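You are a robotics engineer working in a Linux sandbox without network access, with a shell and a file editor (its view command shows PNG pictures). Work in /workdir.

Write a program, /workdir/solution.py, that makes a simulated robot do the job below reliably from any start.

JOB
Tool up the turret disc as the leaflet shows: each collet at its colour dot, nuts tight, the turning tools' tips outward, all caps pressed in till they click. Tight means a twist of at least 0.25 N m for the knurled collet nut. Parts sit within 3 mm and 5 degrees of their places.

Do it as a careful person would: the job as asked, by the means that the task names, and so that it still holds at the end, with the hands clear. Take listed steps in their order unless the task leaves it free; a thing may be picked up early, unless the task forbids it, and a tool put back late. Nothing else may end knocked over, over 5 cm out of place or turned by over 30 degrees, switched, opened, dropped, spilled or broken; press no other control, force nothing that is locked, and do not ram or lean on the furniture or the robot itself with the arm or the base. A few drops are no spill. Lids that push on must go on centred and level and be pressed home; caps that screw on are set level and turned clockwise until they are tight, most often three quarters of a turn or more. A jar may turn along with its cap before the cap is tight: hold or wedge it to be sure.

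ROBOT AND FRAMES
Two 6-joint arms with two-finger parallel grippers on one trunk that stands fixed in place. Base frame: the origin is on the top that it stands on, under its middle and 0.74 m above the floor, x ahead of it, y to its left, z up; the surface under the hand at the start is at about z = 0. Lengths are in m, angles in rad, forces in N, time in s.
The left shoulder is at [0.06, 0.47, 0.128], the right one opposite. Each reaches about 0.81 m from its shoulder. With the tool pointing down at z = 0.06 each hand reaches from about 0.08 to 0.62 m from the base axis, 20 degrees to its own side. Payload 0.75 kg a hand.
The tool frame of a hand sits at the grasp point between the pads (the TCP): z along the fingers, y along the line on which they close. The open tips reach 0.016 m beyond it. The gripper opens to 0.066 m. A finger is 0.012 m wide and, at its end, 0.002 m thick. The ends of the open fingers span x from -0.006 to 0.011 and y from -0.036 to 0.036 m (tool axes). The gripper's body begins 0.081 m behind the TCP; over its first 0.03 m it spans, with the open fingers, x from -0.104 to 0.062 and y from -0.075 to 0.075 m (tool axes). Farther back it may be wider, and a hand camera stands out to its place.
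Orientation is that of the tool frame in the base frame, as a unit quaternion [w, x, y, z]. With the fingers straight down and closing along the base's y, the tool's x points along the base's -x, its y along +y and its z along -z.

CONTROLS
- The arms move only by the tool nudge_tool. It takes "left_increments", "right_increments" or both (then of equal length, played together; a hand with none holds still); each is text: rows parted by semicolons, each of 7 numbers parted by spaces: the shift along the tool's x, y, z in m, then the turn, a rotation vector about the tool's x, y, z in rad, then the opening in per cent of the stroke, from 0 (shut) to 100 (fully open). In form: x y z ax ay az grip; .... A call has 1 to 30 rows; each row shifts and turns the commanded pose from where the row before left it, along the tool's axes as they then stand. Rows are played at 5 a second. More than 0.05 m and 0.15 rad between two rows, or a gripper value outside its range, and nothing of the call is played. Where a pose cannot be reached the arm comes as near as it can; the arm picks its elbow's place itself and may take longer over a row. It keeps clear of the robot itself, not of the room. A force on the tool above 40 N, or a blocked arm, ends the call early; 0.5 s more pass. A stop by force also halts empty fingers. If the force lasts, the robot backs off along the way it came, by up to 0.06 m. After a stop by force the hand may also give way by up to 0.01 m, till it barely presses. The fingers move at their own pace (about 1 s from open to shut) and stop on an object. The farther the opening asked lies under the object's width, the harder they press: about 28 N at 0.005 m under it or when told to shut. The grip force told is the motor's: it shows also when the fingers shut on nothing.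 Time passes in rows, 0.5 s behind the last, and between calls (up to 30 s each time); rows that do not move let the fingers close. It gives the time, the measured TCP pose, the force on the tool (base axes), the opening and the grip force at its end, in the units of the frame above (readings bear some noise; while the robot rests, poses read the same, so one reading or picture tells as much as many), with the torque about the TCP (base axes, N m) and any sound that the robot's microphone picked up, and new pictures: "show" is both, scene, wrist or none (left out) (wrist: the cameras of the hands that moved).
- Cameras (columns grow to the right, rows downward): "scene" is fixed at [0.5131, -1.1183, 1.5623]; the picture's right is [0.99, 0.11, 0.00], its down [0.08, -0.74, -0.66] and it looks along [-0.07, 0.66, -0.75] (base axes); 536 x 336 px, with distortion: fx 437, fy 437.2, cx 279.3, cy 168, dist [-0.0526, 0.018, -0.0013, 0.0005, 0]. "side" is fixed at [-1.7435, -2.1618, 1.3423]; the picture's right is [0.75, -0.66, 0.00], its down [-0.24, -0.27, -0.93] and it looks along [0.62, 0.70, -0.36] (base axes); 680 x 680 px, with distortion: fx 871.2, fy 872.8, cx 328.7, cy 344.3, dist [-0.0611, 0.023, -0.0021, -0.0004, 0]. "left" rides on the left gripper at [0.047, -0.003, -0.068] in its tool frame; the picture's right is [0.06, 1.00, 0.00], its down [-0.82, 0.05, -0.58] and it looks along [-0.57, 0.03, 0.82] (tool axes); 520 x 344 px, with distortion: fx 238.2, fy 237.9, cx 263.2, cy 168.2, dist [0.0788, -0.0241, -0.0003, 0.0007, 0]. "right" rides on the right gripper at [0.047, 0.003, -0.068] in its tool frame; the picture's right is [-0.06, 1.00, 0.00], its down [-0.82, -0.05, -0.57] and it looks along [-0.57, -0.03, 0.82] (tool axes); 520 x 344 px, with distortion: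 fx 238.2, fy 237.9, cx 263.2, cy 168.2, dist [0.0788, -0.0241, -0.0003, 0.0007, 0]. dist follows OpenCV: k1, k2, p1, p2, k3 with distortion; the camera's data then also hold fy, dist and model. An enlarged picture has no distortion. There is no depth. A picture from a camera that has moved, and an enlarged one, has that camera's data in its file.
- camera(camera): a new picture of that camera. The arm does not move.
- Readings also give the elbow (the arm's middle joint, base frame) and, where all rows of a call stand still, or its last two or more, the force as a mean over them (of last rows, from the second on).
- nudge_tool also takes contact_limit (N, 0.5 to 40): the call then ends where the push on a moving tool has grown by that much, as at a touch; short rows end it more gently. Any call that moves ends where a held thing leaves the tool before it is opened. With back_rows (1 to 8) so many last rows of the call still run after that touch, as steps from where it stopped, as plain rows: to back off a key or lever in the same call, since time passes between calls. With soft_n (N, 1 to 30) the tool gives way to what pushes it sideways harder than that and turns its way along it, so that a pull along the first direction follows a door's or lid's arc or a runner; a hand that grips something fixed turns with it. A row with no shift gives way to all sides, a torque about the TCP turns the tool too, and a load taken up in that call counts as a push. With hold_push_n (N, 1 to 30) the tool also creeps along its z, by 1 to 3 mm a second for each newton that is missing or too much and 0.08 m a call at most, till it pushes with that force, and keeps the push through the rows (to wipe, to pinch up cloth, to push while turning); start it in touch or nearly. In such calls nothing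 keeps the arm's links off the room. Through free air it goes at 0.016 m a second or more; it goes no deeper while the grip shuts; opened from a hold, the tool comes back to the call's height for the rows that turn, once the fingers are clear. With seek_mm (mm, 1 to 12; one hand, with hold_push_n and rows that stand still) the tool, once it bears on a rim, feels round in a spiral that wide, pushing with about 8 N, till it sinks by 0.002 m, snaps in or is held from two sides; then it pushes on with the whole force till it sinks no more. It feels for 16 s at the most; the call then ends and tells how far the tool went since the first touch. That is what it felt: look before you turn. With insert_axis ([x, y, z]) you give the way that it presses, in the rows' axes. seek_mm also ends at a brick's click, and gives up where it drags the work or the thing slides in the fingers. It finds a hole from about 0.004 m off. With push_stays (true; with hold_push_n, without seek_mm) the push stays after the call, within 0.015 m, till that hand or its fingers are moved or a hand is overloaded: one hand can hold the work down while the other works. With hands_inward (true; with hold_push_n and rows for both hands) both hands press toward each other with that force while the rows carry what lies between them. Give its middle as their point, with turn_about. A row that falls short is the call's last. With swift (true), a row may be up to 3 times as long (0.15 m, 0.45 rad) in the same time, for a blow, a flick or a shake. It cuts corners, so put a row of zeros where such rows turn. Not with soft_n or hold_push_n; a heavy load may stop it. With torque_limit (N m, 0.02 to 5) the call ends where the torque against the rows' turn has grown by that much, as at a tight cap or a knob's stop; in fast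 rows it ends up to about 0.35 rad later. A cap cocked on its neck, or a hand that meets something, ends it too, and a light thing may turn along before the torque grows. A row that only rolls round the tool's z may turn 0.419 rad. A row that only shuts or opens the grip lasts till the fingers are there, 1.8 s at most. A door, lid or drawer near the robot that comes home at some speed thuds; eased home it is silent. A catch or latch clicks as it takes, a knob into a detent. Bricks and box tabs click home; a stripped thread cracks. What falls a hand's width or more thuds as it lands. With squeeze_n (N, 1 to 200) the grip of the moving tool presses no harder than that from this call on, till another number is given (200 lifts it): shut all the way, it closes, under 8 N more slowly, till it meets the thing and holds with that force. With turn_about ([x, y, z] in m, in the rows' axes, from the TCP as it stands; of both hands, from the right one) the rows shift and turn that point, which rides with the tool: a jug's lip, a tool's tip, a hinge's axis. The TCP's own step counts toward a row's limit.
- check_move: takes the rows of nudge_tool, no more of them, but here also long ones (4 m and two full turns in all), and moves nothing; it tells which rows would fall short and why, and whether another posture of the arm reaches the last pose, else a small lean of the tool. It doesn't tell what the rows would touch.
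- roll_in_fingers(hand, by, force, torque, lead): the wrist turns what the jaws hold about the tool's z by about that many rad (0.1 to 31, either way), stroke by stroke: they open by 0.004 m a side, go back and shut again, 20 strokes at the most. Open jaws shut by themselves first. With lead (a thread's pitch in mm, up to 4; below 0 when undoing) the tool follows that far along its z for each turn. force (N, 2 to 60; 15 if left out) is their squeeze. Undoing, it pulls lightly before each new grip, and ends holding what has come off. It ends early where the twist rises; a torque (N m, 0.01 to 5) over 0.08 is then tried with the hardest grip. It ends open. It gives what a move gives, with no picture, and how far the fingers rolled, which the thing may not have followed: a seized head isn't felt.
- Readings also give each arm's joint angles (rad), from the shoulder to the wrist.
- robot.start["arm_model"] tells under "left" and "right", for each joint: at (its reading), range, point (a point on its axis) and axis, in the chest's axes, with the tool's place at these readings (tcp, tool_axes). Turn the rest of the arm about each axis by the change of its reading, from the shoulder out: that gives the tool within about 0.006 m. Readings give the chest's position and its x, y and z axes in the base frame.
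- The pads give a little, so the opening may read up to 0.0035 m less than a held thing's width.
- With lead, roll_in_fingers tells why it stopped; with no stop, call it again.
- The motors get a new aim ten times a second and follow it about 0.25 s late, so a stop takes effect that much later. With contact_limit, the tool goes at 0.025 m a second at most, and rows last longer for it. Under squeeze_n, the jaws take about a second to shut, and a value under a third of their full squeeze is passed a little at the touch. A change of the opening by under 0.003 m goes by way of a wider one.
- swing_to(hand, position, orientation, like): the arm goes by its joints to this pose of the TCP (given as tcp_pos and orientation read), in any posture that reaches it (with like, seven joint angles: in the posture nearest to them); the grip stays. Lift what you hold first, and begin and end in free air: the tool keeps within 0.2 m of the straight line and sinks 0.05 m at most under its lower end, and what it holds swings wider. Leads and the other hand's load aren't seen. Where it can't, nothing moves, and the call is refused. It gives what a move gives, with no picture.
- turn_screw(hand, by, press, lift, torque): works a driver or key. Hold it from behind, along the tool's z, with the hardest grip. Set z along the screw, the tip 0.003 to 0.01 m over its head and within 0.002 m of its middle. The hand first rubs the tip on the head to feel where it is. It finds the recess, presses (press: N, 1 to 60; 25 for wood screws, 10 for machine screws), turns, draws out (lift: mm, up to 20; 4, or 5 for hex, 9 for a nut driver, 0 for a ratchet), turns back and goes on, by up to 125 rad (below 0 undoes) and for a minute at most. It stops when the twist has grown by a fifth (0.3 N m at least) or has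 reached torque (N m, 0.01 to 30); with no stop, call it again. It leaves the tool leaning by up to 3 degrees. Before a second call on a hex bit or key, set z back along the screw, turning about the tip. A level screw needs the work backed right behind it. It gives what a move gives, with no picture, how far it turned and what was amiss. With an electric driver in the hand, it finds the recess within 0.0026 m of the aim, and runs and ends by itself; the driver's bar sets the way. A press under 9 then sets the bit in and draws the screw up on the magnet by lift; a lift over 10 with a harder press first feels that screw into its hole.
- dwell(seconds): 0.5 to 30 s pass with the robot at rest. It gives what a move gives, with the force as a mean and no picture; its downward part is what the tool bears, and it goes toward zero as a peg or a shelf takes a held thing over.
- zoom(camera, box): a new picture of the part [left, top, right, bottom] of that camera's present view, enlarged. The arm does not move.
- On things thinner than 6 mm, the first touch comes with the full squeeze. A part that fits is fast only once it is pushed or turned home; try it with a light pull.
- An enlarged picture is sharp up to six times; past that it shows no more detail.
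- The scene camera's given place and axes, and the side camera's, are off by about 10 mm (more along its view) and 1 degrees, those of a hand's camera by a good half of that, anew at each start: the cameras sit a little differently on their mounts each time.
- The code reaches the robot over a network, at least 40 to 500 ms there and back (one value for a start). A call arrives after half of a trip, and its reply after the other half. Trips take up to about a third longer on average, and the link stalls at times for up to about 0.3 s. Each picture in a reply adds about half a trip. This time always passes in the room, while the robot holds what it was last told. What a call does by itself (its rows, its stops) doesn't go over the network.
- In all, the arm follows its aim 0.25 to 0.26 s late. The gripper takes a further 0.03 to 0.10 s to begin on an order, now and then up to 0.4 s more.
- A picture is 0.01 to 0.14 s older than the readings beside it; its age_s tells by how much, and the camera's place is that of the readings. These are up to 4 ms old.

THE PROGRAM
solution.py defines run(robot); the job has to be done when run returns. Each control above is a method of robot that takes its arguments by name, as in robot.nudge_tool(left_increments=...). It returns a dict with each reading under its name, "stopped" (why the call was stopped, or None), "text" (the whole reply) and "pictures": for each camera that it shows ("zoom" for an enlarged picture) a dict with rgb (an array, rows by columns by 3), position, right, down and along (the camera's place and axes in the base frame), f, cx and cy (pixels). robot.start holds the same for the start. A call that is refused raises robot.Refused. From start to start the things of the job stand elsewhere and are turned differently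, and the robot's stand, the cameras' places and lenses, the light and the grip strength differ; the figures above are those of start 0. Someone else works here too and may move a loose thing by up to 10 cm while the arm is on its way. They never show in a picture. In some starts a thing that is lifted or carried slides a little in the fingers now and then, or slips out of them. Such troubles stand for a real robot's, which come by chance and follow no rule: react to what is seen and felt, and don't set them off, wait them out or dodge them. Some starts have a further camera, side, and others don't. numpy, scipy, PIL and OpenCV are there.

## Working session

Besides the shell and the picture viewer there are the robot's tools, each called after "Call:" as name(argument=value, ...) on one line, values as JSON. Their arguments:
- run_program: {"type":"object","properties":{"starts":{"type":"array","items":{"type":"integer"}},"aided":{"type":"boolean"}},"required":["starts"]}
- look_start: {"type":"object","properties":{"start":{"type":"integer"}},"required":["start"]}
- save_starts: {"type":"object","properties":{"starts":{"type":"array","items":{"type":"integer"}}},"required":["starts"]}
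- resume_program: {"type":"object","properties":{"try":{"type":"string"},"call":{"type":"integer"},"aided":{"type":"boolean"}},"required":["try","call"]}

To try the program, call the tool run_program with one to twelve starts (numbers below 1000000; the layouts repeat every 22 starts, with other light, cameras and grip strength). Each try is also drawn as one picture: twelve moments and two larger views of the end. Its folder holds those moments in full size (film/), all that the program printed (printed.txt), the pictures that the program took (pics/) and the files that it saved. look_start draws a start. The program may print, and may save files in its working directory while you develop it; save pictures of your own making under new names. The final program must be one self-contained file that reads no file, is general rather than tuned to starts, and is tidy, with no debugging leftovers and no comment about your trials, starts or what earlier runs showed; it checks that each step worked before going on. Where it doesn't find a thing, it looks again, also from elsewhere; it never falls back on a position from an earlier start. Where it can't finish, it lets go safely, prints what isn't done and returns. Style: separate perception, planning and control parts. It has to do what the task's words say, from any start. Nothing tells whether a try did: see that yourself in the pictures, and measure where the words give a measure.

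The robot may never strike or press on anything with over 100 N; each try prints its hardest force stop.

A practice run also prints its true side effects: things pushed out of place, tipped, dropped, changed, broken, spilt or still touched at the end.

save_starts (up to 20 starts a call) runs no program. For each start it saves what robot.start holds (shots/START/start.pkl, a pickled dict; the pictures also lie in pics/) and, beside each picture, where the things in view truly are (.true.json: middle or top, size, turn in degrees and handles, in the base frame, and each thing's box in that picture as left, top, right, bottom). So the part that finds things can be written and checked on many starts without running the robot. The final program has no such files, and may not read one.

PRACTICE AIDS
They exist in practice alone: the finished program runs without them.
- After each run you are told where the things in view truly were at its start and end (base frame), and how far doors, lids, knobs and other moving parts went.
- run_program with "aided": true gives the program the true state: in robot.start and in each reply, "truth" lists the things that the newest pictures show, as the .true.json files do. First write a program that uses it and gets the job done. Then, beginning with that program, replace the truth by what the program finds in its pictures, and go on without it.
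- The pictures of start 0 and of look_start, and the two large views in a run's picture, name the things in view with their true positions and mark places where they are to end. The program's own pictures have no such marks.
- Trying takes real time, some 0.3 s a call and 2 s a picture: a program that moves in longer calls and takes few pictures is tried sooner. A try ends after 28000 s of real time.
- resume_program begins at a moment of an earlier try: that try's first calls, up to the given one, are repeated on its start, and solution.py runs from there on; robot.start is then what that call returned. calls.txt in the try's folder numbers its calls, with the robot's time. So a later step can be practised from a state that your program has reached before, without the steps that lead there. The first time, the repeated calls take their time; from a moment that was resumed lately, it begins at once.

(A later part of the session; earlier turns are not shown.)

Call:
run_program(starts=[110,111,112,113,114,115,116,117,118,119])

```text
start 110: the program ran to its end; ended at 35 s after 18 calls; force stops 0; side effects: none; picture: runs/012_start110/film.png
truly, at the start (base frame, m): collet holder middle [0.351, 0.59, 0.037], turned -6.0 degrees; red collet middle [0.386, -0.119, 0.038], turned -90.0 degrees; gold spot drill middle [0.452, -0.098, 0.037], turned -90.0 degrees; collet holder middle [0.215, 0.288, 0.023], turned 144.0 degrees; yellow collet middle [0.386, -0.194, 0.038], turned -90.0 degrees; black twist drill middle [0.452, -0.146, 0.042], turned -90.0 degrees; collet holder middle [0.226, 0.214, 0.037], turned -161.0 degrees; green collet middle [0.386, -0.269, 0.038], turned -90.0 degrees; silver reamer middle [0.452, -0.194, 0.041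], turned -90.0 degrees; turning holder middle [0.626, 0.483, 0.037], turned 120.0 degrees; black facing tool middle [0.443, -0.242, 0.039], turned -90.0 degrees; turning holder middle [0.532, 0.228, 0.037], turned -162.0 degrees; silver threading tool middle [0.444, -0.29, 0.039], turned -90.0 degrees; knurled collet nut middle [0.208, 0.031, 0.013], turned -90.0 degrees; knurled collet nut middle [0.293, -0.125, 0.013], turned 59.0 degrees; knurled collet nut middle [0.248, -0.215, 0.013], turned 95.0 degrees
truly, at the end (base frame, m): collet holder middle [0.351, 0.59, 0.037], turned -6.0 degrees; red collet middle [0.386, -0.119, 0.038], turned -90.0 degrees; gold spot drill middle [0.452, -0.098, 0.037], turned -90.0 degrees; collet holder middle [0.215, 0.288, 0.023], turned 144.0 degrees; yellow collet middle [0.386, -0.194, 0.038], turned -90.0 degrees; black twist drill middle [0.452, -0.146, 0.042], turned -90.0 degrees; collet holder middle [0.226, 0.214, 0.037], turned -161.0 degrees; green collet middle [0.386, -0.269, 0.038], turned -90.0 degrees; silver reamer middle [0.452, -0.194, 0.041], turned -90.0 degrees; turning holder middle [0.626, 0.483, 0.037], turned 120.0 degrees; black facing tool middle [0.443, -0.242, 0.039], turned -90.0 degrees; turning holder middle [0.532, 0.228, 0.037], turned -162.0 degrees; silver threading tool middle [0.444, -0.29, 0.039], turned -90.0 degrees; knurled collet nut middle [0.208, 0.031, 0.013], turned -90.0 degrees; knurled collet nut middle [0.293, -0.125, 0.013], turned 59.0 degrees; knurled collet nut middle [0.248, -0.215, 0.013], turned 95.0 degrees

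start 111: the program ran to its end; ended at 39 s after 18 calls; force stops 0; side effects: none; picture: runs/012_start111/film.png
truly, at the start (base frame, m): collet holder middle [0.293, 0.531, 0.037], turned 135.0 degrees; red collet middle [0.31, -0.167, 0.038], turned -73.0 degrees; gold spot drill middle [0.366, -0.128, 0.037], turned -73.0 degrees; collet holder middle [0.092, 0.189, 0.037], turned -68.0 degrees; yellow collet middle [0.332, -0.239, 0.038], turned -73.0 degrees; black twist drill middle [0.381, -0.174, 0.042], turned -73.0 degrees; collet holder middle [0.498, 0.437, 0.037], turned 160.0 degrees; green collet middle [0.354, -0.311, 0.038], turned -73.0 degrees; silver reamer middle [0.395, -0.219, 0.041], turned -73.0 degrees; turning holder middle [0.451, 0.201, 0.037], turned -72.0 degrees; black facing tool middle [0.401, -0.268, 0.039], turned -73.0 degrees; turning holder middle [0.184, 0.2, 0.037], turned 93.0 degrees; silver threading tool middle [0.416, -0.314, 0.039], turned -73.0 degrees; knurled collet nut middle [0.091, -0.08, 0.013], turned 152.0 degrees; knurled collet nut middle [0.037, -0.201, 0.013], turned 91.0 degrees; knurled collet nut middle [0.128, -0.256, 0.013], turned -170.0 degrees
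truly, at the end (base frame, m): collet holder middle [0.293, 0.531, 0.037], turned 135.0 degrees; red collet middle [0.31, -0.167, 0.038], turned -73.0 degrees; gold spot drill middle [0.366, -0.128, 0.037], turned -73.0 degrees; collet holder middle [0.092, 0.189, 0.037], turned -68.0 degrees; yellow collet middle [0.332, -0.239, 0.038], turned -73.0 degrees; black twist drill middle [0.381, -0.174, 0.042], turned -73.0 degrees; collet holder middle [0.498, 0.437, 0.037], turned 160.0 degrees; green collet middle [0.354, -0.311, 0.038], turned -73.0 degrees; silver reamer middle [0.395, -0.219, 0.041], turned -73.0 degrees; turning holder middle [0.451, 0.201, 0.037], turned -72.0 degrees; black facing tool middle [0.401, -0.268, 0.039], turned -73.0 degrees; turning holder middle [0.184, 0.2, 0.037], turned 93.0 degrees; silver threading tool middle [0.416, -0.314, 0.039], turned -73.0 degrees; knurled collet nut middle [0.091, -0.08, 0.013], turned 152.0 degrees; knurled collet nut middle [0.037, -0.201, 0.013], turned 91.0 degrees; knurled collet nut middle [0.128, -0.256, 0.013], turned -170.0 degrees

start 112: the program ran to its end; ended at 41 s after 18 calls; force stops 0; side effects: none; picture: runs/012_start112/film.png
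truly, at the start (base frame, m): collet holder middle [0.551, 0.37, 0.037], turned -135.0 degrees; red collet middle [0.411, -0.119, 0.038], turned -72.0 degrees; gold spot drill middle [0.467, -0.078, 0.037], turned -72.0 degrees; collet holder middle [0.577, 0.532, 0.037], turned -146.0 degrees; yellow collet middle [0.434, -0.19, 0.038], turned -72.0 degrees; black twist drill middle [0.482, -0.124, 0.042], turned -72.0 degrees; collet holder middle [0.212, 0.186, 0.037], turned -2.0 degrees; green collet middle [0.457, -0.261, 0.038], turned -72.0 degrees; silver reamer middle [0.497, -0.17, 0.041], turned -72.0 degrees; turning holder middle [0.112, 0.249, 0.037], turned -118.0 degrees; black facing tool middle [0.503, -0.218, 0.039], turned -72.0 degrees; turning holder middle [0.247, 0.434, 0.023], turned -122.0 degrees; silver threading tool middle [0.519, -0.264, 0.039], turned -72.0 degrees; knurled collet nut middle [0.283, -0.006, 0.013], turned 79.0 degrees; knurled collet nut middle [0.223, -0.078, 0.013], turned 31.0 degrees; knurled collet nut middle [0.324, -0.26, 0.013], turned -10.0 degrees
truly, at the end (base frame, m): collet holder middle [0.551, 0.37, 0.037], turned -135.0 degrees; red collet middle [0.411, -0.119, 0.038], turned -72.0 degrees; gold spot drill middle [0.467, -0.078, 0.037], turned -72.0 degrees; collet holder middle [0.577, 0.532, 0.037], turned -146.0 degrees; yellow collet middle [0.434, -0.19, 0.038], turned -72.0 degrees; black twist drill middle [0.482, -0.124, 0.042], turned -72.0 degrees; collet holder middle [0.212, 0.186, 0.037], turned -2.0 degrees; green collet middle [0.457, -0.261, 0.038], turned -72.0 degrees; silver reamer middle [0.497, -0.17, 0.041], turned -72.0 degrees; turning holder middle [0.112, 0.249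, 0.037], turned -118.0 degrees; black facing tool middle [0.503, -0.218, 0.039], turned -72.0 degrees; turning holder middle [0.247, 0.434, 0.023], turned -122.0 degrees; silver threading tool middle [0.519, -0.264, 0.039], turned -72.0 degrees; knurled collet nut middle [0.283, -0.006, 0.013], turned 79.0 degrees; knurled collet nut middle [0.223, -0.078, 0.013], turned 31.0 degrees; knurled collet nut middle [0.324, -0.26, 0.013], turned -10.0 degrees

start 113: the program ran to its end; ended at 39 s after 18 calls; force stops 0; side effects: none; picture: runs/012_start113/film.png
truly, at the start (base frame, m): collet holder middle [0.481, 0.511, 0.037], turned -53.0 degrees; red collet middle [0.358, -0.136, 0.038], turned -85.0 degrees; gold spot drill middle [0.422, -0.109, 0.037], turned -85.0 degrees; collet holder middle [0.271, 0.349, 0.023], turned 96.0 degrees; yellow collet middle [0.364, -0.21, 0.038], turned -85.0 degrees; black twist drill middle [0.426, -0.157, 0.042], turned -85.0 degrees; collet holder middle [0.347, 0.536, 0.037], turned 22.0 degrees; green collet middle [0.37, -0.285, 0.038], turned -85.0 degrees; silver reamer middle [0.43, -0.205, 0.041], turned -85.0 degrees; turning holder middle [0.224, 0.221, 0.037], turned -36.0 degrees; black facing tool middle [0.425, -0.254, 0.039], turned -85.0 degrees; turning holder middle [0.608, 0.326, 0.037], turned 14.0 degrees; silver threading tool middle [0.429, -0.302, 0.039], turned -85.0 degrees; knurled collet nut middle [0.104, -0.032, 0.013], turned -40.0 degrees; knurled collet nut middle [0.248, -0.217, 0.013], turned 91.0 degrees; knurled collet nut middle [0.098, -0.297, 0.013], turned 165.0 degrees
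truly, at the end (base frame, m): collet holder middle [0.481, 0.511, 0.037], turned -53.0 degrees; red collet middle [0.358, -0.136, 0.038], turned -85.0 degrees; gold spot drill middle [0.422, -0.109, 0.037], turned -85.0 degrees; collet holder middle [0.271, 0.349, 0.023], turned 96.0 degrees; yellow collet middle [0.364, -0.21, 0.038], turned -85.0 degrees; black twist drill middle [0.426, -0.157, 0.042], turned -85.0 degrees; collet holder middle [0.347, 0.536, 0.037], turned 22.0 degrees; green collet middle [0.37, -0.285, 0.038], turned -85.0 degrees; silver reamer middle [0.43, -0.205, 0.041], turned -85.0 degrees; turning holder middle [0.224, 0.221, 0.037], turned -36.0 degrees; black facing tool middle [0.425, -0.254, 0.039], turned -85.0 degrees; turning holder middle [0.608, 0.326, 0.037], turned 14.0 degrees; silver threading tool middle [0.429, -0.302, 0.039], turned -85.0 degrees; knurled collet nut middle [0.104, -0.032, 0.013], turned -40.0 degrees; knurled collet nut middle [0.248, -0.217, 0.013], turned 91.0 degrees; knurled collet nut middle [0.098, -0.297, 0.013], turned 165.0 degrees

start 114: the program ran to its end; ended at 42 s after 18 calls; force stops 0; side effects: none; picture: runs/012_start114/film.png
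truly, at the start (base frame, m): collet holder middle [0.213, 0.578, 0.037], turned 139.0 degrees; red collet middle [0.358, -0.083, 0.038], turned -99.0 degrees; gold spot drill middle [0.427, -0.073, 0.037], turned -99.0 degrees; collet holder middle [0.561, 0.367, 0.037], turned 66.0 degrees; yellow collet middle [0.346, -0.157, 0.038], turned -99.0 degrees; black twist drill middle [0.419, -0.121, 0.042], turned -99.0 degrees; collet holder middle [0.18, 0.227, 0.037], turned 45.0 degrees; green collet middle [0.334, -0.231, 0.038], turned -99.0 degrees; silver reamer middle [0.412, -0.168, 0.041], turned -99.0 degrees; turning holder middle [0.424, 0.543, 0.037], turned 37.0 degrees; black facing tool middle [0.395, -0.214, 0.039], turned -99.0 degrees; turning holder middle [0.478, 0.175, 0.037], turned -24.0 degrees; silver threading tool middle [0.388, -0.261, 0.039], turned -99.0 degrees; knurled collet nut middle [0.095, -0.085, 0.013], turned 25.0 degrees; knurled collet nut middle [0.231, -0.224, 0.013], turned -78.0 degrees; knurled collet nut middle [0.124, -0.214, 0.013], turned 70.0 degrees
truly, at the end (base frame, m): collet holder middle [0.213, 0.578, 0.037], turned 139.0 degrees; red collet middle [0.358, -0.083, 0.038], turned -99.0 degrees; gold spot drill middle [0.427, -0.073, 0.037], turned -99.0 degrees; collet holder middle [0.561, 0.367, 0.037], turned 66.0 degrees; yellow collet middle [0.346, -0.157, 0.038], turned -99.0 degrees; black twist drill middle [0.419, -0.121, 0.042], turned -99.0 degrees; collet holder middle [0.18, 0.227, 0.037], turned 45.0 degrees; green collet middle [0.334, -0.231, 0.038], turned -99.0 degrees; silver reamer middle [0.412, -0.168, 0.041], turned -99.0 degrees; turning holder middle [0.424, 0.543, 0.037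], turned 37.0 degrees; black facing tool middle [0.395, -0.214, 0.039], turned -99.0 degrees; turning holder middle [0.478, 0.175, 0.037], turned -24.0 degrees; silver threading tool middle [0.388, -0.261, 0.039], turned -99.0 degrees; knurled collet nut middle [0.095, -0.085, 0.013], turned 25.0 degrees; knurled collet nut middle [0.231, -0.224, 0.013], turned -78.0 degrees; knurled collet nut middle [0.124, -0.214, 0.013], turned 70.0 degrees

start 115: the program ran to its end; ended at 35 s after 18 calls; force stops 0; side effects: none; picture: runs/012_start115/film.png
truly, at the start (base frame, m): collet holder middle [0.193, 0.138, 0.037], turned -5.0 degrees; red collet middle [0.375, -0.227, 0.038], turned -68.0 degrees; gold spot drill middle [0.428, -0.183, 0.037], turned -68.0 degrees; collet holder middle [0.564, 0.468, 0.037], turned 72.0 degrees; yellow collet middle [0.402, -0.296, 0.038], turned -68.0 degrees; black twist drill middle [0.446, -0.227, 0.042], turned -68.0 degrees; collet holder middle [0.552, 0.251, 0.037], turned -48.0 degrees; green collet middle [0.43, -0.366, 0.038], turned -68.0 degrees; silver reamer middle [0.464, -0.272, 0.041], turned -68.0 degrees; turning holder middle [0.303, 0.385, 0.037], turned -141.0 degrees; black facing tool middle [0.474, -0.32, 0.039], turned -68.0 degrees; turning holder middle [0.596, 0.337, 0.037], turned -15.0 degrees; silver threading tool middle [0.492, -0.364, 0.039], turned -68.0 degrees; knurled collet nut middle [0.277, -0.112, 0.013], turned 155.0 degrees; knurled collet nut middle [0.132, -0.173, 0.013], turned -121.0 degrees; knurled collet nut middle [0.265, -0.244, 0.013], turned -88.0 degrees
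truly, at the end (base frame, m): collet holder middle [0.193, 0.138, 0.037], turned -5.0 degrees; red collet middle [0.375, -0.227, 0.038], turned -68.0 degrees; gold spot drill middle [0.428, -0.183, 0.037], turned -68.0 degrees; collet holder middle [0.564, 0.468, 0.037], turned 72.0 degrees; yellow collet middle [0.402, -0.296, 0.038], turned -68.0 degrees; black twist drill middle [0.446, -0.227, 0.042], turned -68.0 degrees; collet holder middle [0.552, 0.251, 0.037], turned -48.0 degrees; green collet middle [0.43, -0.366, 0.038], turned -68.0 degrees; silver reamer middle [0.464, -0.272, 0.041], turned -68.0 degrees; turning holder middle [0.303, 0.385, 0.037], turned -141.0 degrees; black facing tool middle [0.474, -0.32, 0.039], turned -68.0 degrees; turning holder middle [0.596, 0.337, 0.037], turned -15.0 degrees; silver threading tool middle [0.492, -0.364, 0.039], turned -68.0 degrees; knurled collet nut middle [0.277, -0.112, 0.013], turned 155.0 degrees; knurled collet nut middle [0.132, -0.173, 0.013], turned -121.0 degrees; knurled collet nut middle [0.265, -0.244, 0.013], turned -88.0 degrees

start 116: the program ran to its end; ended at 33 s after 18 calls; force stops 0; side effects: none; picture: runs/012_start116/film.png
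truly, at the start (base frame, m): collet holder middle [0.594, 0.277, 0.037], turned -58.0 degrees; red collet middle [0.461, -0.233, 0.038], turned -107.0 degrees; gold spot drill middle [0.53, -0.232, 0.037], turned -107.0 degrees; collet holder middle [0.165, 0.364, 0.037], turned 16.0 degrees; yellow collet middle [0.439, -0.304, 0.038], turned -107.0 degrees; black twist drill middle [0.516, -0.278, 0.042], turned -107.0 degrees; collet holder middle [0.536, 0.005, 0.037], turned -104.0 degrees; green collet middle [0.417, -0.376, 0.038], turned -107.0 degrees; silver reamer middle [0.502, -0.324, 0.041], turned -107.0 degrees; turning holder middle [0.245, 0.439, 0.037], turned -101.0 degrees; black facing tool middle [0.48, -0.367, 0.039], turned -107.0 degrees; turning holder middle [0.566, 0.401, 0.037], turned -96.0 degrees; silver threading tool middle [0.466, -0.413, 0.039], turned -107.0 degrees; knurled collet nut middle [0.239, -0.213, 0.013], turned 170.0 degrees; knurled collet nut middle [0.332, -0.315, 0.013], turned 9.0 degrees; knurled collet nut middle [0.071, -0.307, 0.013], turned -50.0 degrees
truly, at the end (base frame, m): collet holder middle [0.594, 0.277, 0.037], turned -58.0 degrees; red collet middle [0.461, -0.233, 0.038], turned -107.0 degrees; gold spot drill middle [0.53, -0.232, 0.037], turned -107.0 degrees; collet holder middle [0.165, 0.364, 0.037], turned 16.0 degrees; yellow collet middle [0.439, -0.304, 0.038], turned -107.0 degrees; black twist drill middle [0.516, -0.278, 0.042], turned -107.0 degrees; collet holder middle [0.536, 0.005, 0.037], turned -104.0 degrees; green collet middle [0.417, -0.376, 0.038], turned -107.0 degrees; silver reamer middle [0.502, -0.324, 0.041], turned -107.0 degrees; turning holder middle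 [0.245, 0.439, 0.037], turned -101.0 degrees; black facing tool middle [0.48, -0.367, 0.039], turned -107.0 degrees; turning holder middle [0.566, 0.401, 0.037], turned -96.0 degrees; silver threading tool middle [0.466, -0.413, 0.039], turned -107.0 degrees; knurled collet nut middle [0.239, -0.213, 0.013], turned 170.0 degrees; knurled collet nut middle [0.332, -0.315, 0.013], turned 9.0 degrees; knurled collet nut middle [0.071, -0.307, 0.013], turned -50.0 degrees

start 117: the program ran to its end; ended at 35 s after 18 calls; force stops 0; side effects: none; picture: runs/012_start117/film.png
truly, at the start (base frame, m): collet holder middle [0.577, 0.451, 0.037], turned 7.0 degrees; red collet middle [0.419, -0.096, 0.038], turned -103.0 degrees; gold spot drill middle [0.488, -0.091, 0.037], turned -103.0 degrees; collet holder middle [0.551, 0.18, 0.037], turned -160.0 degrees; yellow collet middle [0.401, -0.169, 0.038], turned -103.0 degrees; black twist drill middle [0.477, -0.137, 0.042], turned -103.0 degrees; collet holder middle [0.51, 0.279, 0.037], turned 66.0 degrees; green collet middle [0.384, -0.242, 0.038], turned -103.0 degrees; silver reamer middle [0.466, -0.184, 0.041], turned -103.0 degrees; turning holder middle [0.139, 0.404, 0.048], turned 58.0 degrees; black facing tool middle [0.446, -0.229, 0.039], turned -103.0 degrees; turning holder middle [0.204, 0.537, 0.037], turned -121.0 degrees; silver threading tool middle [0.436, -0.276, 0.039], turned -103.0 degrees; knurled collet nut middle [0.413, -0.009, 0.013], turned -176.0 degrees; knurled collet nut middle [0.098, 0.015, 0.013], turned -167.0 degrees; knurled collet nut middle [0.296, -0.211, 0.013], turned 147.0 degrees
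truly, at the end (base frame, m): collet holder middle [0.577, 0.451, 0.037], turned 7.0 degrees; red collet middle [0.419, -0.096, 0.038], turned -103.0 degrees; gold spot drill middle [0.488, -0.091, 0.037], turned -103.0 degrees; collet holder middle [0.551, 0.18, 0.037], turned -160.0 degrees; yellow collet middle [0.401, -0.169, 0.038], turned -103.0 degrees; black twist drill middle [0.477, -0.137, 0.042], turned -103.0 degrees; collet holder middle [0.51, 0.279, 0.037], turned 66.0 degrees; green collet middle [0.384, -0.242, 0.038], turned -103.0 degrees; silver reamer middle [0.466, -0.184, 0.041], turned -103.0 degrees; turning holder middle [0.144, 0.398, 0.049], turned 74.0 degrees; black facing tool middle [0.446, -0.229, 0.039], turned -103.0 degrees; turning holder middle [0.204, 0.537, 0.037], turned -121.0 degrees; silver threading tool middle [0.436, -0.276, 0.039], turned -103.0 degrees; knurled collet nut middle [0.413, -0.009, 0.013], turned -176.0 degrees; knurled collet nut middle [0.098, 0.015, 0.013], turned -167.0 degrees; knurled collet nut middle [0.296, -0.211, 0.013], turned 147.0 degrees

start 118: the program ran to its end; ended at 39 s after 18 calls; force stops 0; side effects: none; picture: runs/012_start118/film.png
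truly, at the start (base frame, m): collet holder middle [0.554, 0.269, 0.037], turned -22.0 degrees; red collet middle [0.333, -0.114, 0.038], turned -56.0 degrees; gold spot drill middle [0.376, -0.06, 0.037], turned -56.0 degrees; collet holder middle [0.204, 0.163, 0.037], turned -120.0 degrees; yellow collet middle [0.375, -0.176, 0.038], turned -56.0 degrees; black twist drill middle [0.403, -0.1, 0.042], turned -56.0 degrees; collet holder middle [0.221, 0.261, 0.037], turned -35.0 degrees; green collet middle [0.417, -0.239, 0.038], turned -56.0 degrees; silver reamer middle [0.43, -0.14, 0.041], turned -56.0 degrees; turning holder middle [0.244, 0.447, 0.023], turned -47.0 degrees; black facing tool middle [0.449, -0.184, 0.039], turned -56.0 degrees; turning holder middle [0.584, 0.409, 0.037], turned 139.0 degrees; silver threading tool middle [0.476, -0.224, 0.039], turned -56.0 degrees; knurled collet nut middle [0.133, 0.014, 0.013], turned 140.0 degrees; knurled collet nut middle [0.215, -0.133, 0.013], turned 114.0 degrees; knurled collet nut middle [0.11, -0.124, 0.013], turned -137.0 degrees
truly, at the end (base frame, m): collet holder middle [0.554, 0.269, 0.037], turned -22.0 degrees; red collet middle [0.333, -0.114, 0.038], turned -56.0 degrees; gold spot drill middle [0.376, -0.06, 0.037], turned -56.0 degrees; collet holder middle [0.204, 0.163, 0.037], turned -120.0 degrees; yellow collet middle [0.375, -0.176, 0.038], turned -56.0 degrees; black twist drill middle [0.403, -0.1, 0.042], turned -56.0 degrees; collet holder middle [0.221, 0.261, 0.037], turned -35.0 degrees; green collet middle [0.417, -0.239, 0.038], turned -56.0 degrees; silver reamer middle [0.43, -0.14, 0.041], turned -56.0 degrees; turning holder middle [0.244, 0.447, 0.023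], turned -47.0 degrees; black facing tool middle [0.449, -0.184, 0.039], turned -56.0 degrees; turning holder middle [0.584, 0.409, 0.037], turned 139.0 degrees; silver threading tool middle [0.476, -0.224, 0.039], turned -56.0 degrees; knurled collet nut middle [0.133, 0.014, 0.013], turned 140.0 degrees; knurled collet nut middle [0.215, -0.133, 0.013], turned 114.0 degrees; knurled collet nut middle [0.11, -0.124, 0.013], turned -137.0 degrees

start 119: the program ran to its end; ended at 46 s after 18 calls; force stops 0; side effects: none; picture: runs/012_start119/film.png
truly, at the start (base frame, m): collet holder middle [0.377, 0.605, 0.037], turned -42.0 degrees; red collet middle [0.371, -0.098, 0.038], turned -77.0 degrees; gold spot drill middle [0.431, -0.064, 0.037], turned -77.0 degrees; collet holder middle [0.574, 0.406, 0.037], turned -107.0 degrees; yellow collet middle [0.388, -0.172, 0.038], turned -77.0 degrees; black twist drill middle [0.441, -0.11, 0.042], turned -77.0 degrees; collet holder middle [0.244, 0.315, 0.037], turned 5.0 degrees; green collet middle [0.404, -0.245, 0.038], turned -77.0 degrees; silver reamer middle [0.452, -0.157, 0.041], turned -77.0 degrees; turning holder middle [0.52, 0.267, 0.037], turned 35.0 degrees; black facing tool middle [0.454, -0.206, 0.039], turned -77.0 degrees; turning holder middle [0.209, 0.573, 0.037], turned -153.0 degrees; silver threading tool middle [0.465, -0.253, 0.039], turned -77.0 degrees; knurled collet nut middle [0.09, 0.007, 0.013], turned 154.0 degrees; knurled collet nut middle [0.23, -0.02, 0.013], turned -52.0 degrees; knurled collet nut middle [0.258, -0.22, 0.013], turned 13.0 degrees
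truly, at the end (base frame, m): collet holder middle [0.377, 0.605, 0.037], turned -42.0 degrees; red collet middle [0.371, -0.098, 0.038], turned -77.0 degrees; gold spot drill middle [0.431, -0.064, 0.037], turned -77.0 degrees; collet holder middle [0.574, 0.406, 0.037], turned -107.0 degrees; yellow collet middle [0.388, -0.172, 0.038], turned -77.0 degrees; black twist drill middle [0.441, -0.11, 0.042], turned -77.0 degrees; collet holder middle [0.244, 0.315, 0.037], turned 5.0 degrees; green collet middle [0.404, -0.245, 0.038], turned -77.0 degrees; silver reamer middle [0.452, -0.157, 0.041], turned -77.0 degrees; turning holder middle [0.52, 0.267, 0.037], turned 35.0 degrees; black facing tool middle [0.454, -0.206, 0.039], turned -77.0 degrees; turning holder middle [0.209, 0.573, 0.037], turned -153.0 degrees; silver threading tool middle [0.465, -0.253, 0.039], turned -77.0 degrees; knurled collet nut middle [0.09, 0.007, 0.013], turned 154.0 degrees; knurled collet nut middle [0.23, -0.02, 0.013], turned -52.0 degrees; knurled collet nut middle [0.258, -0.22, 0.013], turned 13.0 degrees
```

Call:
run_program(starts=[120,121,122,123,124,125,126,127,128,129])

```text
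start 120: the program ran to its end; ended at 37 s after 18 calls; force stops 0; side effects: none; picture: runs/013_start120/film.png
truly, at the start (base frame, m): collet holder middle [0.326, 0.603, 0.023], turned 55.0 degrees; red collet middle [0.475, -0.008, 0.038], turned -123.0 degrees; gold spot drill middle [0.542, -0.027, 0.037], turned -123.0 degrees; collet holder middle [0.211, 0.246, 0.037], turned 30.0 degrees; yellow collet middle [0.434, -0.071, 0.038], turned -123.0 degrees; black twist drill middle [0.516, -0.067, 0.042], turned -123.0 degrees; collet holder middle [0.581, 0.567, 0.037], turned 45.0 degrees; green collet middle [0.393, -0.134, 0.038], turned -123.0 degrees; silver reamer middle [0.489, -0.107, 0.041], turned -123.0 degrees; turning holder middle [0.603, 0.476, 0.037], turned -179.0 degrees; black facing tool middle [0.456, -0.142, 0.039], turned -123.0 degrees; turning holder middle [0.485, 0.259, 0.037], turned 139.0 degrees; silver threading tool middle [0.43, -0.183, 0.039], turned -123.0 degrees; knurled collet nut middle [0.247, -0.034, 0.013], turned -61.0 degrees; knurled collet nut middle [0.277, -0.207, 0.013], turned 152.0 degrees; knurled collet nut middle [0.309, -0.138, 0.013], turned 92.0 degrees
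truly, at the end (base frame, m): collet holder middle [0.326, 0.603, 0.023], turned 55.0 degrees; red collet middle [0.475, -0.008, 0.038], turned -123.0 degrees; gold spot drill middle [0.542, -0.027, 0.037], turned -123.0 degrees; collet holder middle [0.211, 0.246, 0.037], turned 30.0 degrees; yellow collet middle [0.434, -0.071, 0.038], turned -123.0 degrees; black twist drill middle [0.516, -0.067, 0.042], turned -123.0 degrees; collet holder middle [0.581, 0.567, 0.037], turned 45.0 degrees; green collet middle [0.393, -0.134, 0.038], turned -123.0 degrees; silver reamer middle [0.489, -0.107, 0.041], turned -123.0 degrees; turning holder middle [0.603, 0.476, 0.037], turned -179.0 degrees; black facing tool middle [0.456, -0.142, 0.039], turned -123.0 degrees; turning holder middle [0.485, 0.259, 0.037], turned 139.0 degrees; silver threading tool middle [0.43, -0.183, 0.039], turned -123.0 degrees; knurled collet nut middle [0.247, -0.034, 0.013], turned -61.0 degrees; knurled collet nut middle [0.277, -0.207, 0.013], turned 152.0 degrees; knurled collet nut middle [0.309, -0.138, 0.013], turned 92.0 degrees

start 121: the program ran to its end; ended at 35 s after 18 calls; force stops 0; side effects: none; picture: runs/013_start121/film.png
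truly, at the start (base frame, m): collet holder middle [0.486, 0.233, 0.037], turned 15.0 degrees; red collet middle [0.414, -0.142, 0.038], turned -105.0 degrees; gold spot drill middle [0.483, -0.139, 0.037], turned -105.0 degrees; collet holder middle [0.478, 0.343, 0.037], turned 108.0 degrees; yellow collet middle [0.394, -0.215, 0.038], turned -105.0 degrees; black twist drill middle [0.47, -0.186, 0.042], turned -105.0 degrees; collet holder middle [0.211, 0.26, 0.037], turned 86.0 degrees; green collet middle [0.375, -0.287, 0.038], turned -105.0 degrees; silver reamer middle [0.458, -0.232, 0.041], turned -105.0 degrees; turning holder middle [0.38, 0.541, 0.037], turned 12.0 degrees; black facing tool middle [0.437, -0.276, 0.039], turned -105.0 degrees; turning holder middle [0.576, 0.483, 0.037], turned -117.0 degrees; silver threading tool middle [0.425, -0.323, 0.039], turned -105.0 degrees; knurled collet nut middle [0.24, -0.077, 0.013], turned -79.0 degrees; knurled collet nut middle [0.185, -0.185, 0.013], turned 95.0 degrees; knurled collet nut middle [0.141, -0.274, 0.013], turned 176.0 degrees
truly, at the end (base frame, m): collet holder middle [0.486, 0.233, 0.037], turned 15.0 degrees; red collet middle [0.414, -0.142, 0.038], turned -105.0 degrees; gold spot drill middle [0.483, -0.139, 0.037], turned -105.0 degrees; collet holder middle [0.478, 0.343, 0.037], turned 108.0 degrees; yellow collet middle [0.394, -0.215, 0.038], turned -105.0 degrees; black twist drill middle [0.47, -0.186, 0.042], turned -105.0 degrees; collet holder middle [0.211, 0.26, 0.037], turned 86.0 degrees; green collet middle [0.375, -0.287, 0.038], turned -105.0 degrees; silver reamer middle [0.458, -0.232, 0.041], turned -105.0 degrees; turning holder middle [0.38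, 0.541, 0.037], turned 12.0 degrees; black facing tool middle [0.437, -0.276, 0.039], turned -105.0 degrees; turning holder middle [0.576, 0.483, 0.037], turned -117.0 degrees; silver threading tool middle [0.425, -0.323, 0.039], turned -105.0 degrees; knurled collet nut middle [0.24, -0.077, 0.013], turned -79.0 degrees; knurled collet nut middle [0.185, -0.185, 0.013], turned 95.0 degrees; knurled collet nut middle [0.141, -0.274, 0.013], turned 176.0 degrees

start 122: the program ran to its end; ended at 38 s after 18 calls; force stops 0; side effects: none; picture: runs/013_start122/film.png
truly, at the start (base frame, m): collet holder middle [0.533, 0.184, 0.037], turned -21.0 degrees; red collet middle [0.414, -0.086, 0.038], turned -84.0 degrees; gold spot drill middle [0.477, -0.058, 0.037], turned -84.0 degrees; collet holder middle [0.217, 0.438, 0.037], turned -108.0 degrees; yellow collet middle [0.422, -0.161, 0.038], turned -84.0 degrees; black twist drill middle [0.483, -0.106, 0.042], turned -84.0 degrees; collet holder middle [0.588, 0.488, 0.037], turned 126.0 degrees; green collet middle [0.43, -0.236, 0.038], turned -84.0 degrees; silver reamer middle [0.488, -0.154, 0.041], turned -84.0 degrees; turning holder middle [0.421, 0.629, 0.037], turned 133.0 degrees; black facing tool middle [0.485, -0.202, 0.039], turned -84.0 degrees; turning holder middle [0.551, 0.381, 0.037], turned -43.0 degrees; silver threading tool middle [0.49, -0.25, 0.039], turned -84.0 degrees; knurled collet nut middle [0.206, 0.077, 0.013], turned -117.0 degrees; knurled collet nut middle [0.234, -0.1, 0.013], turned 132.0 degrees; knurled collet nut middle [0.28, -0.224, 0.013], turned -103.0 degrees
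truly, at the end (base frame, m): collet holder middle [0.533, 0.184, 0.037], turned -21.0 degrees; red collet middle [0.414, -0.086, 0.038], turned -84.0 degrees; gold spot drill middle [0.477, -0.058, 0.037], turned -84.0 degrees; collet holder middle [0.217, 0.438, 0.037], turned -108.0 degrees; yellow collet middle [0.422, -0.161, 0.038], turned -84.0 degrees; black twist drill middle [0.483, -0.106, 0.042], turned -84.0 degrees; collet holder middle [0.588, 0.488, 0.037], turned 126.0 degrees; green collet middle [0.43, -0.236, 0.038], turned -84.0 degrees; silver reamer middle [0.488, -0.154, 0.041], turned -84.0 degrees; turning holder middle [0.421, 0.629, 0.037], turned 133.0 degrees; black facing tool middle [0.485, -0.202, 0.039], turned -84.0 degrees; turning holder middle [0.551, 0.381, 0.037], turned -43.0 degrees; silver threading tool middle [0.49, -0.25, 0.039], turned -84.0 degrees; knurled collet nut middle [0.206, 0.077, 0.013], turned -117.0 degrees; knurled collet nut middle [0.234, -0.1, 0.013], turned 132.0 degrees; knurled collet nut middle [0.28, -0.224, 0.013], turned -103.0 degrees

start 123: the program ran to its end; ended at 33 s after 18 calls; force stops 0; side effects: none; picture: runs/013_start123/film.png
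truly, at the start (base frame, m): collet holder middle [0.195, 0.409, 0.037], turned -82.0 degrees; red collet middle [0.39, -0.13, 0.038], turned -81.0 degrees; gold spot drill middle [0.452, -0.098, 0.037], turned -81.0 degrees; collet holder middle [0.29, 0.207, 0.041], turned 90.0 degrees; yellow collet middle [0.402, -0.204, 0.038], turned -81.0 degrees; black twist drill middle [0.46, -0.146, 0.042], turned -81.0 degrees; collet holder middle [0.497, 0.037, 0.037], turned -161.0 degrees; green collet middle [0.414, -0.278, 0.038], turned -81.0 degrees; silver reamer middle [0.467, -0.193, 0.041], turned -81.0 degrees; turning holder middle [0.449, 0.177, 0.037], turned 75.0 degrees; black facing tool middle [0.466, -0.242, 0.039], turned -81.0 degrees; turning holder middle [0.349, 0.51, 0.037], turned -55.0 degrees; silver threading tool middle [0.475, -0.289, 0.039], turned -81.0 degrees; knurled collet nut middle [0.207, -0.094, 0.013], turned -47.0 degrees; knurled collet nut middle [0.175, -0.232, 0.013], turned -6.0 degrees; knurled collet nut middle [0.039, -0.302, 0.013], turned 81.0 degrees
truly, at the end (base frame, m): collet holder middle [0.195, 0.409, 0.037], turned -82.0 degrees; red collet middle [0.39, -0.13, 0.038], turned -81.0 degrees; gold spot drill middle [0.452, -0.098, 0.037], turned -81.0 degrees; collet holder middle [0.29, 0.207, 0.041], turned 90.0 degrees; yellow collet middle [0.402, -0.204, 0.038], turned -81.0 degrees; black twist drill middle [0.46, -0.146, 0.042], turned -81.0 degrees; collet holder middle [0.497, 0.037, 0.037], turned -161.0 degrees; green collet middle [0.414, -0.278, 0.038], turned -81.0 degrees; silver reamer middle [0.467, -0.193, 0.041], turned -81.0 degrees; turning holder middle [0.449, 0.177, 0.037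], turned 75.0 degrees; black facing tool middle [0.466, -0.242, 0.039], turned -81.0 degrees; turning holder middle [0.349, 0.51, 0.037], turned -55.0 degrees; silver threading tool middle [0.475, -0.289, 0.039], turned -81.0 degrees; knurled collet nut middle [0.207, -0.094, 0.013], turned -47.0 degrees; knurled collet nut middle [0.175, -0.232, 0.013], turned -6.0 degrees; knurled collet nut middle [0.039, -0.302, 0.013], turned 81.0 degrees

start 124: the program ran to its end; ended at 34 s after 18 calls; force stops 0; side effects: none; picture: runs/013_start124/film.png
truly, at the start (base frame, m): collet holder middle [0.331, 0.584, 0.037], turned 66.0 degrees; red collet middle [0.395, -0.163, 0.038], turned -77.0 degrees; gold spot drill middle [0.455, -0.128, 0.037], turned -77.0 degrees; collet holder middle [0.29, 0.288, 0.023], turned -162.0 degrees; yellow collet middle [0.411, -0.236, 0.038], turned -77.0 degrees; black twist drill middle [0.465, -0.175, 0.042], turned -77.0 degrees; collet holder middle [0.301, 0.457, 0.037], turned -53.0 degrees; green collet middle [0.428, -0.309, 0.038], turned -77.0 degrees; silver reamer middle [0.476, -0.221, 0.041], turned -77.0 degrees; turning holder middle [0.553, 0.3, 0.037], turned 28.0 degrees; black facing tool middle [0.478, -0.27, 0.039], turned -77.0 degrees; turning holder middle [0.566, 0.564, 0.037], turned 9.0 degrees; silver threading tool middle [0.489, -0.317, 0.039], turned -77.0 degrees; knurled collet nut middle [0.255, -0.087, 0.013], turned 120.0 degrees; knurled collet nut middle [0.159, -0.052, 0.013], turned -126.0 degrees; knurled collet nut middle [0.313, -0.226, 0.013], turned -148.0 degrees
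truly, at the end (base frame, m): collet holder middle [0.331, 0.584, 0.037], turned 66.0 degrees; red collet middle [0.395, -0.163, 0.038], turned -77.0 degrees; gold spot drill middle [0.455, -0.128, 0.037], turned -77.0 degrees; collet holder middle [0.29, 0.288, 0.023], turned -162.0 degrees; yellow collet middle [0.411, -0.236, 0.038], turned -77.0 degrees; black twist drill middle [0.465, -0.175, 0.042], turned -77.0 degrees; collet holder middle [0.301, 0.457, 0.037], turned -53.0 degrees; green collet middle [0.428, -0.309, 0.038], turned -77.0 degrees; silver reamer middle [0.476, -0.221, 0.041], turned -77.0 degrees; turning holder middle [0.553, 0.3, 0.037], turned 28.0 degrees; black facing tool middle [0.478, -0.27, 0.039], turned -77.0 degrees; turning holder middle [0.566, 0.564, 0.037], turned 9.0 degrees; silver threading tool middle [0.489, -0.317, 0.039], turned -77.0 degrees; knurled collet nut middle [0.255, -0.087, 0.013], turned 120.0 degrees; knurled collet nut middle [0.159, -0.052, 0.013], turned -126.0 degrees; knurled collet nut middle [0.313, -0.226, 0.013], turned -148.0 degrees

start 125: the program ran to its end; ended at 34 s after 18 calls; force stops 0; side effects: none; picture: runs/013_start125/film.png
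truly, at the start (base frame, m): collet holder middle [0.192, 0.118, 0.037], turned -125.0 degrees; red collet middle [0.422, -0.201, 0.038], turned -102.0 degrees; gold spot drill middle [0.491, -0.194, 0.037], turned -102.0 degrees; collet holder middle [0.27, 0.207, 0.037], turned -106.0 degrees; yellow collet middle [0.407, -0.274, 0.038], turned -102.0 degrees; black twist drill middle [0.481, -0.241, 0.042], turned -102.0 degrees; collet holder middle [0.615, 0.359, 0.037], turned -103.0 degrees; green collet middle [0.391, -0.348, 0.038], turned -102.0 degrees; silver reamer middle [0.471, -0.288, 0.041], turned -102.0 degrees; turning holder middle [0.147, 0.293, 0.023], turned -103.0 degrees; black facing tool middle [0.453, -0.333, 0.039], turned -102.0 degrees; turning holder middle [0.265, 0.441, 0.037], turned -11.0 degrees; silver threading tool middle [0.443, -0.38, 0.039], turned -102.0 degrees; knurled collet nut middle [0.167, -0.006, 0.013], turned 158.0 degrees; knurled collet nut middle [0.148, -0.164, 0.013], turned 32.0 degrees; knurled collet nut middle [0.22, -0.235, 0.013], turned 168.0 degrees
truly, at the end (base frame, m): collet holder middle [0.192, 0.118, 0.037], turned -125.0 degrees; red collet middle [0.422, -0.201, 0.038], turned -102.0 degrees; collet holder middle [0.27, 0.207, 0.037], turned -106.0 degrees; yellow collet middle [0.407, -0.274, 0.038], turned -102.0 degrees; black twist drill middle [0.481, -0.241, 0.042], turned -102.0 degrees; collet holder middle [0.615, 0.359, 0.037], turned -103.0 degrees; green collet middle [0.391, -0.348, 0.038], turned -102.0 degrees; silver reamer middle [0.471, -0.288, 0.041], turned -102.0 degrees; turning holder middle [0.147, 0.293, 0.023], turned -103.0 degrees; black facing tool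 middle [0.453, -0.333, 0.039], turned -102.0 degrees; turning holder middle [0.265, 0.441, 0.037], turned -11.0 degrees; silver threading tool middle [0.443, -0.38, 0.039], turned -102.0 degrees; knurled collet nut middle [0.167, -0.006, 0.013], turned 158.0 degrees; knurled collet nut middle [0.148, -0.164, 0.013], turned 32.0 degrees; knurled collet nut middle [0.22, -0.235, 0.013], turned 168.0 degrees; blue blanking cap middle [0.139, 0.191, 0.012], turned 10.0 degrees

start 126: the program ran to its end; ended at 40 s after 18 calls; force stops 0; side effects: none; picture: runs/013_start126/film.png
truly, at the start (base frame, m): collet holder middle [0.234, 0.432, 0.037], turned 41.0 degrees; red collet middle [0.482, -0.174, 0.038], turned -98.0 degrees; gold spot drill middle [0.55, -0.162, 0.037], turned -98.0 degrees; collet holder middle [0.192, 0.138, 0.037], turned -60.0 degrees; yellow collet middle [0.472, -0.249, 0.038], turned -98.0 degrees; black twist drill middle [0.543, -0.21, 0.042], turned -98.0 degrees; collet holder middle [0.271, 0.139, 0.037], turned 93.0 degrees; green collet middle [0.462, -0.323, 0.038], turned -98.0 degrees; silver reamer middle [0.537, -0.258, 0.041], turned -98.0 degrees; turning holder middle [0.211, 0.338, 0.037], turned 80.0 degrees; black facing tool middle [0.522, -0.304, 0.039], turned -98.0 degrees; turning holder middle [0.553, 0.357, 0.037], turned -35.0 degrees; silver threading tool middle [0.516, -0.352, 0.039], turned -98.0 degrees; knurled collet nut middle [0.316, -0.216, 0.013], turned 96.0 degrees; knurled collet nut middle [0.341, -0.302, 0.013], turned -116.0 degrees; knurled collet nut middle [0.241, -0.272, 0.013], turned -137.0 degrees
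truly, at the end (base frame, m): collet holder middle [0.234, 0.432, 0.037], turned 41.0 degrees; red collet middle [0.482, -0.174, 0.038], turned -98.0 degrees; gold spot drill middle [0.55, -0.162, 0.037], turned -98.0 degrees; collet holder middle [0.192, 0.138, 0.037], turned -60.0 degrees; yellow collet middle [0.472, -0.249, 0.038], turned -98.0 degrees; black twist drill middle [0.543, -0.21, 0.042], turned -98.0 degrees; collet holder middle [0.271, 0.139, 0.037], turned 93.0 degrees; green collet middle [0.462, -0.323, 0.038], turned -98.0 degrees; silver reamer middle [0.537, -0.258, 0.041], turned -98.0 degrees; turning holder middle [0.211, 0.338, 0.037], turned 80.0 degrees; black facing tool middle [0.522, -0.304, 0.039], turned -98.0 degrees; turning holder middle [0.553, 0.357, 0.037], turned -35.0 degrees; silver threading tool middle [0.516, -0.352, 0.039], turned -98.0 degrees; knurled collet nut middle [0.316, -0.216, 0.013], turned 96.0 degrees; knurled collet nut middle [0.341, -0.302, 0.013], turned -116.0 degrees; knurled collet nut middle [0.241, -0.272, 0.013], turned -137.0 degrees

start 127: the program ran to its end; ended at 41 s after 18 calls; force stops 0; side effects: none; picture: runs/013_start127/film.png
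truly, at the start (base frame, m): collet holder middle [0.336, 0.626, 0.037], turned -87.0 degrees; red collet middle [0.417, -0.074, 0.038], turned -66.0 degrees; gold spot drill middle [0.469, -0.028, 0.037], turned -66.0 degrees; collet holder middle [0.576, 0.428, 0.037], turned 129.0 degrees; yellow collet middle [0.448, -0.143, 0.038], turned -66.0 degrees; black twist drill middle [0.488, -0.072, 0.042], turned -66.0 degrees; collet holder middle [0.563, 0.514, 0.023], turned 174.0 degrees; green collet middle [0.479, -0.211, 0.038], turned -66.0 degrees; silver reamer middle [0.508, -0.115, 0.041], turned -66.0 degrees; turning holder middle [0.538, 0.256, 0.037], turned -73.0 degrees; black facing tool middle [0.52, -0.163, 0.039], turned -66.0 degrees; turning holder middle [0.142, 0.503, 0.045], turned 180.0 degrees; silver threading tool middle [0.54, -0.206, 0.039], turned -66.0 degrees; knurled collet nut middle [0.158, -0.059, 0.013], turned 68.0 degrees; knurled collet nut middle [0.26, -0.091, 0.013], turned -179.0 degrees; knurled collet nut middle [0.216, -0.286, 0.013], turned 2.0 degrees
truly, at the end (base frame, m): collet holder middle [0.36, 0.68, 0.023], turned -155.0 degrees; red collet middle [0.417, -0.074, 0.038], turned -66.0 degrees; gold spot drill middle [0.469, -0.028, 0.037], turned -66.0 degrees; collet holder middle [0.576, 0.428, 0.037], turned 129.0 degrees; yellow collet middle [0.448, -0.143, 0.038], turned -66.0 degrees; black twist drill middle [0.488, -0.072, 0.042], turned -66.0 degrees; collet holder middle [0.563, 0.514, 0.023], turned 174.0 degrees; green collet middle [0.479, -0.211, 0.038], turned -66.0 degrees; silver reamer middle [0.508, -0.115, 0.041], turned -66.0 degrees; turning holder middle [0.538, 0.256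, 0.037], turned -73.0 degrees; black facing tool middle [0.52, -0.163, 0.039], turned -66.0 degrees; turning holder middle [0.324, 0.614, 0.026], turned -16.0 degrees; silver threading tool middle [0.54, -0.206, 0.039], turned -66.0 degrees; knurled collet nut middle [0.158, -0.059, 0.013], turned 68.0 degrees; knurled collet nut middle [0.26, -0.091, 0.013], turned -179.0 degrees; knurled collet nut middle [0.216, -0.286, 0.013], turned 2.0 degrees

start 128: the program ran to its end; ended at 34 s after 18 calls; force stops 0; side effects: none; picture: runs/013_start128/film.png
truly, at the start (base frame, m): collet holder middle [0.098, 0.213, 0.037], turned -127.0 degrees; red collet middle [0.49, -0.096, 0.038], turned -90.0 degrees; gold spot drill middle [0.556, -0.075, 0.037], turned -90.0 degrees; collet holder middle [0.203, 0.354, 0.037], turned -90.0 degrees; yellow collet middle [0.49, -0.171, 0.038], turned -90.0 degrees; black twist drill middle [0.556, -0.123, 0.042], turned -90.0 degrees; collet holder middle [0.458, 0.236, 0.037], turned -50.0 degrees; green collet middle [0.49, -0.246, 0.038], turned -90.0 degrees; silver reamer middle [0.556, -0.171, 0.041], turned -90.0 degrees; turning holder middle [0.589, 0.404, 0.037], turned -29.0 degrees; black facing tool middle [0.548, -0.219, 0.039], turned -90.0 degrees; turning holder middle [0.547, 0.193, 0.037], turned 36.0 degrees; silver threading tool middle [0.548, -0.267, 0.039], turned -90.0 degrees; knurled collet nut middle [0.225, 0.002, 0.013], turned -128.0 degrees; knurled collet nut middle [0.147, -0.179, 0.013], turned -71.0 degrees; blue blanking cap middle [0.189, 0.127, 0.012], turned 103.0 degrees
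truly, at the end (base frame, m): collet holder middle [0.098, 0.213, 0.037], turned -127.0 degrees; red collet middle [0.49, -0.096, 0.038], turned -90.0 degrees; collet holder middle [0.203, 0.354, 0.037], turned -90.0 degrees; yellow collet middle [0.49, -0.171, 0.038], turned -90.0 degrees; black twist drill middle [0.556, -0.123, 0.042], turned -90.0 degrees; collet holder middle [0.458, 0.236, 0.037], turned -50.0 degrees; green collet middle [0.49, -0.246, 0.038], turned -90.0 degrees; silver reamer middle [0.556, -0.171, 0.041], turned -90.0 degrees; turning holder middle [0.589, 0.404, 0.037], turned -29.0 degrees; black facing tool middle [0.548, -0.219, 0.039], turned -90.0 degrees; turning holder middle [0.547, 0.193, 0.037], turned 36.0 degrees; silver threading tool middle [0.548, -0.267, 0.039], turned -90.0 degrees; knurled collet nut middle [0.225, 0.002, 0.013], turned -128.0 degrees; knurled collet nut middle [0.255, -0.071, 0.013], turned 105.0 degrees; knurled collet nut middle [0.147, -0.179, 0.013], turned -71.0 degrees; blue blanking cap middle [0.189, 0.127, 0.012], turned 103.0 degrees

start 129: the program ran to its end; ended at 43 s after 18 calls; force stops 0; side effects: none; picture: runs/013_start129/film.png
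truly, at the start (base frame, m): collet holder middle [0.149, 0.201, 0.037], turned -43.0 degrees; red collet middle [0.338, -0.097, 0.038], turned -98.0 degrees; gold spot drill middle [0.407, -0.085, 0.037], turned -98.0 degrees; collet holder middle [0.215, 0.695, 0.023], turned -127.0 degrees; yellow collet middle [0.328, -0.171, 0.038], turned -98.0 degrees; black twist drill middle [0.4, -0.133, 0.042], turned -98.0 degrees; collet holder middle [0.037, 0.277, 0.023], turned 68.0 degrees; green collet middle [0.317, -0.245, 0.038], turned -98.0 degrees; silver reamer middle [0.393, -0.18, 0.041], turned -98.0 degrees; turning holder middle [0.406, 0.218, 0.037], turned 174.0 degrees; black facing tool middle [0.378, -0.227, 0.039], turned -98.0 degrees; turning holder middle [0.515, 0.408, 0.037], turned -112.0 degrees; silver threading tool middle [0.371, -0.274, 0.039], turned -98.0 degrees; knurled collet nut middle [0.142, -0.017, 0.013], turned 138.0 degrees; knurled collet nut middle [0.11, -0.107, 0.013], turned 39.0 degrees; knurled collet nut middle [0.243, -0.09, 0.013], turned -96.0 degrees
truly, at the end (base frame, m): collet holder middle [0.149, 0.201, 0.037], turned -43.0 degrees; red collet middle [0.338, -0.097, 0.038], turned -98.0 degrees; collet holder middle [0.215, 0.695, 0.023], turned -127.0 degrees; yellow collet middle [0.328, -0.171, 0.038], turned -98.0 degrees; collet holder middle [0.037, 0.277, 0.023], turned 68.0 degrees; green collet middle [0.317, -0.245, 0.038], turned -98.0 degrees; turning holder middle [0.406, 0.218, 0.037], turned 174.0 degrees; black facing tool middle [0.378, -0.227, 0.039], turned -98.0 degrees; turning holder middle [0.515, 0.408, 0.037], turned -112.0 degrees; silver threading tool middle [0.371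, -0.274, 0.039], turned -98.0 degrees; knurled collet nut middle [0.142, -0.017, 0.013], turned 138.0 degrees; knurled collet nut middle [0.11, -0.107, 0.013], turned 39.0 degrees; knurled collet nut middle [0.243, -0.09, 0.013], turned -96.0 degrees; blue blanking cap middle [0.065, 0.231, 0.012], turned -145.0 degrees; blue blanking cap middle [0.156, 0.276, 0.012], turned 62.0 degrees; blue blanking cap middle [0.187, 0.436, 0.012], turned -59.0 degrees
```

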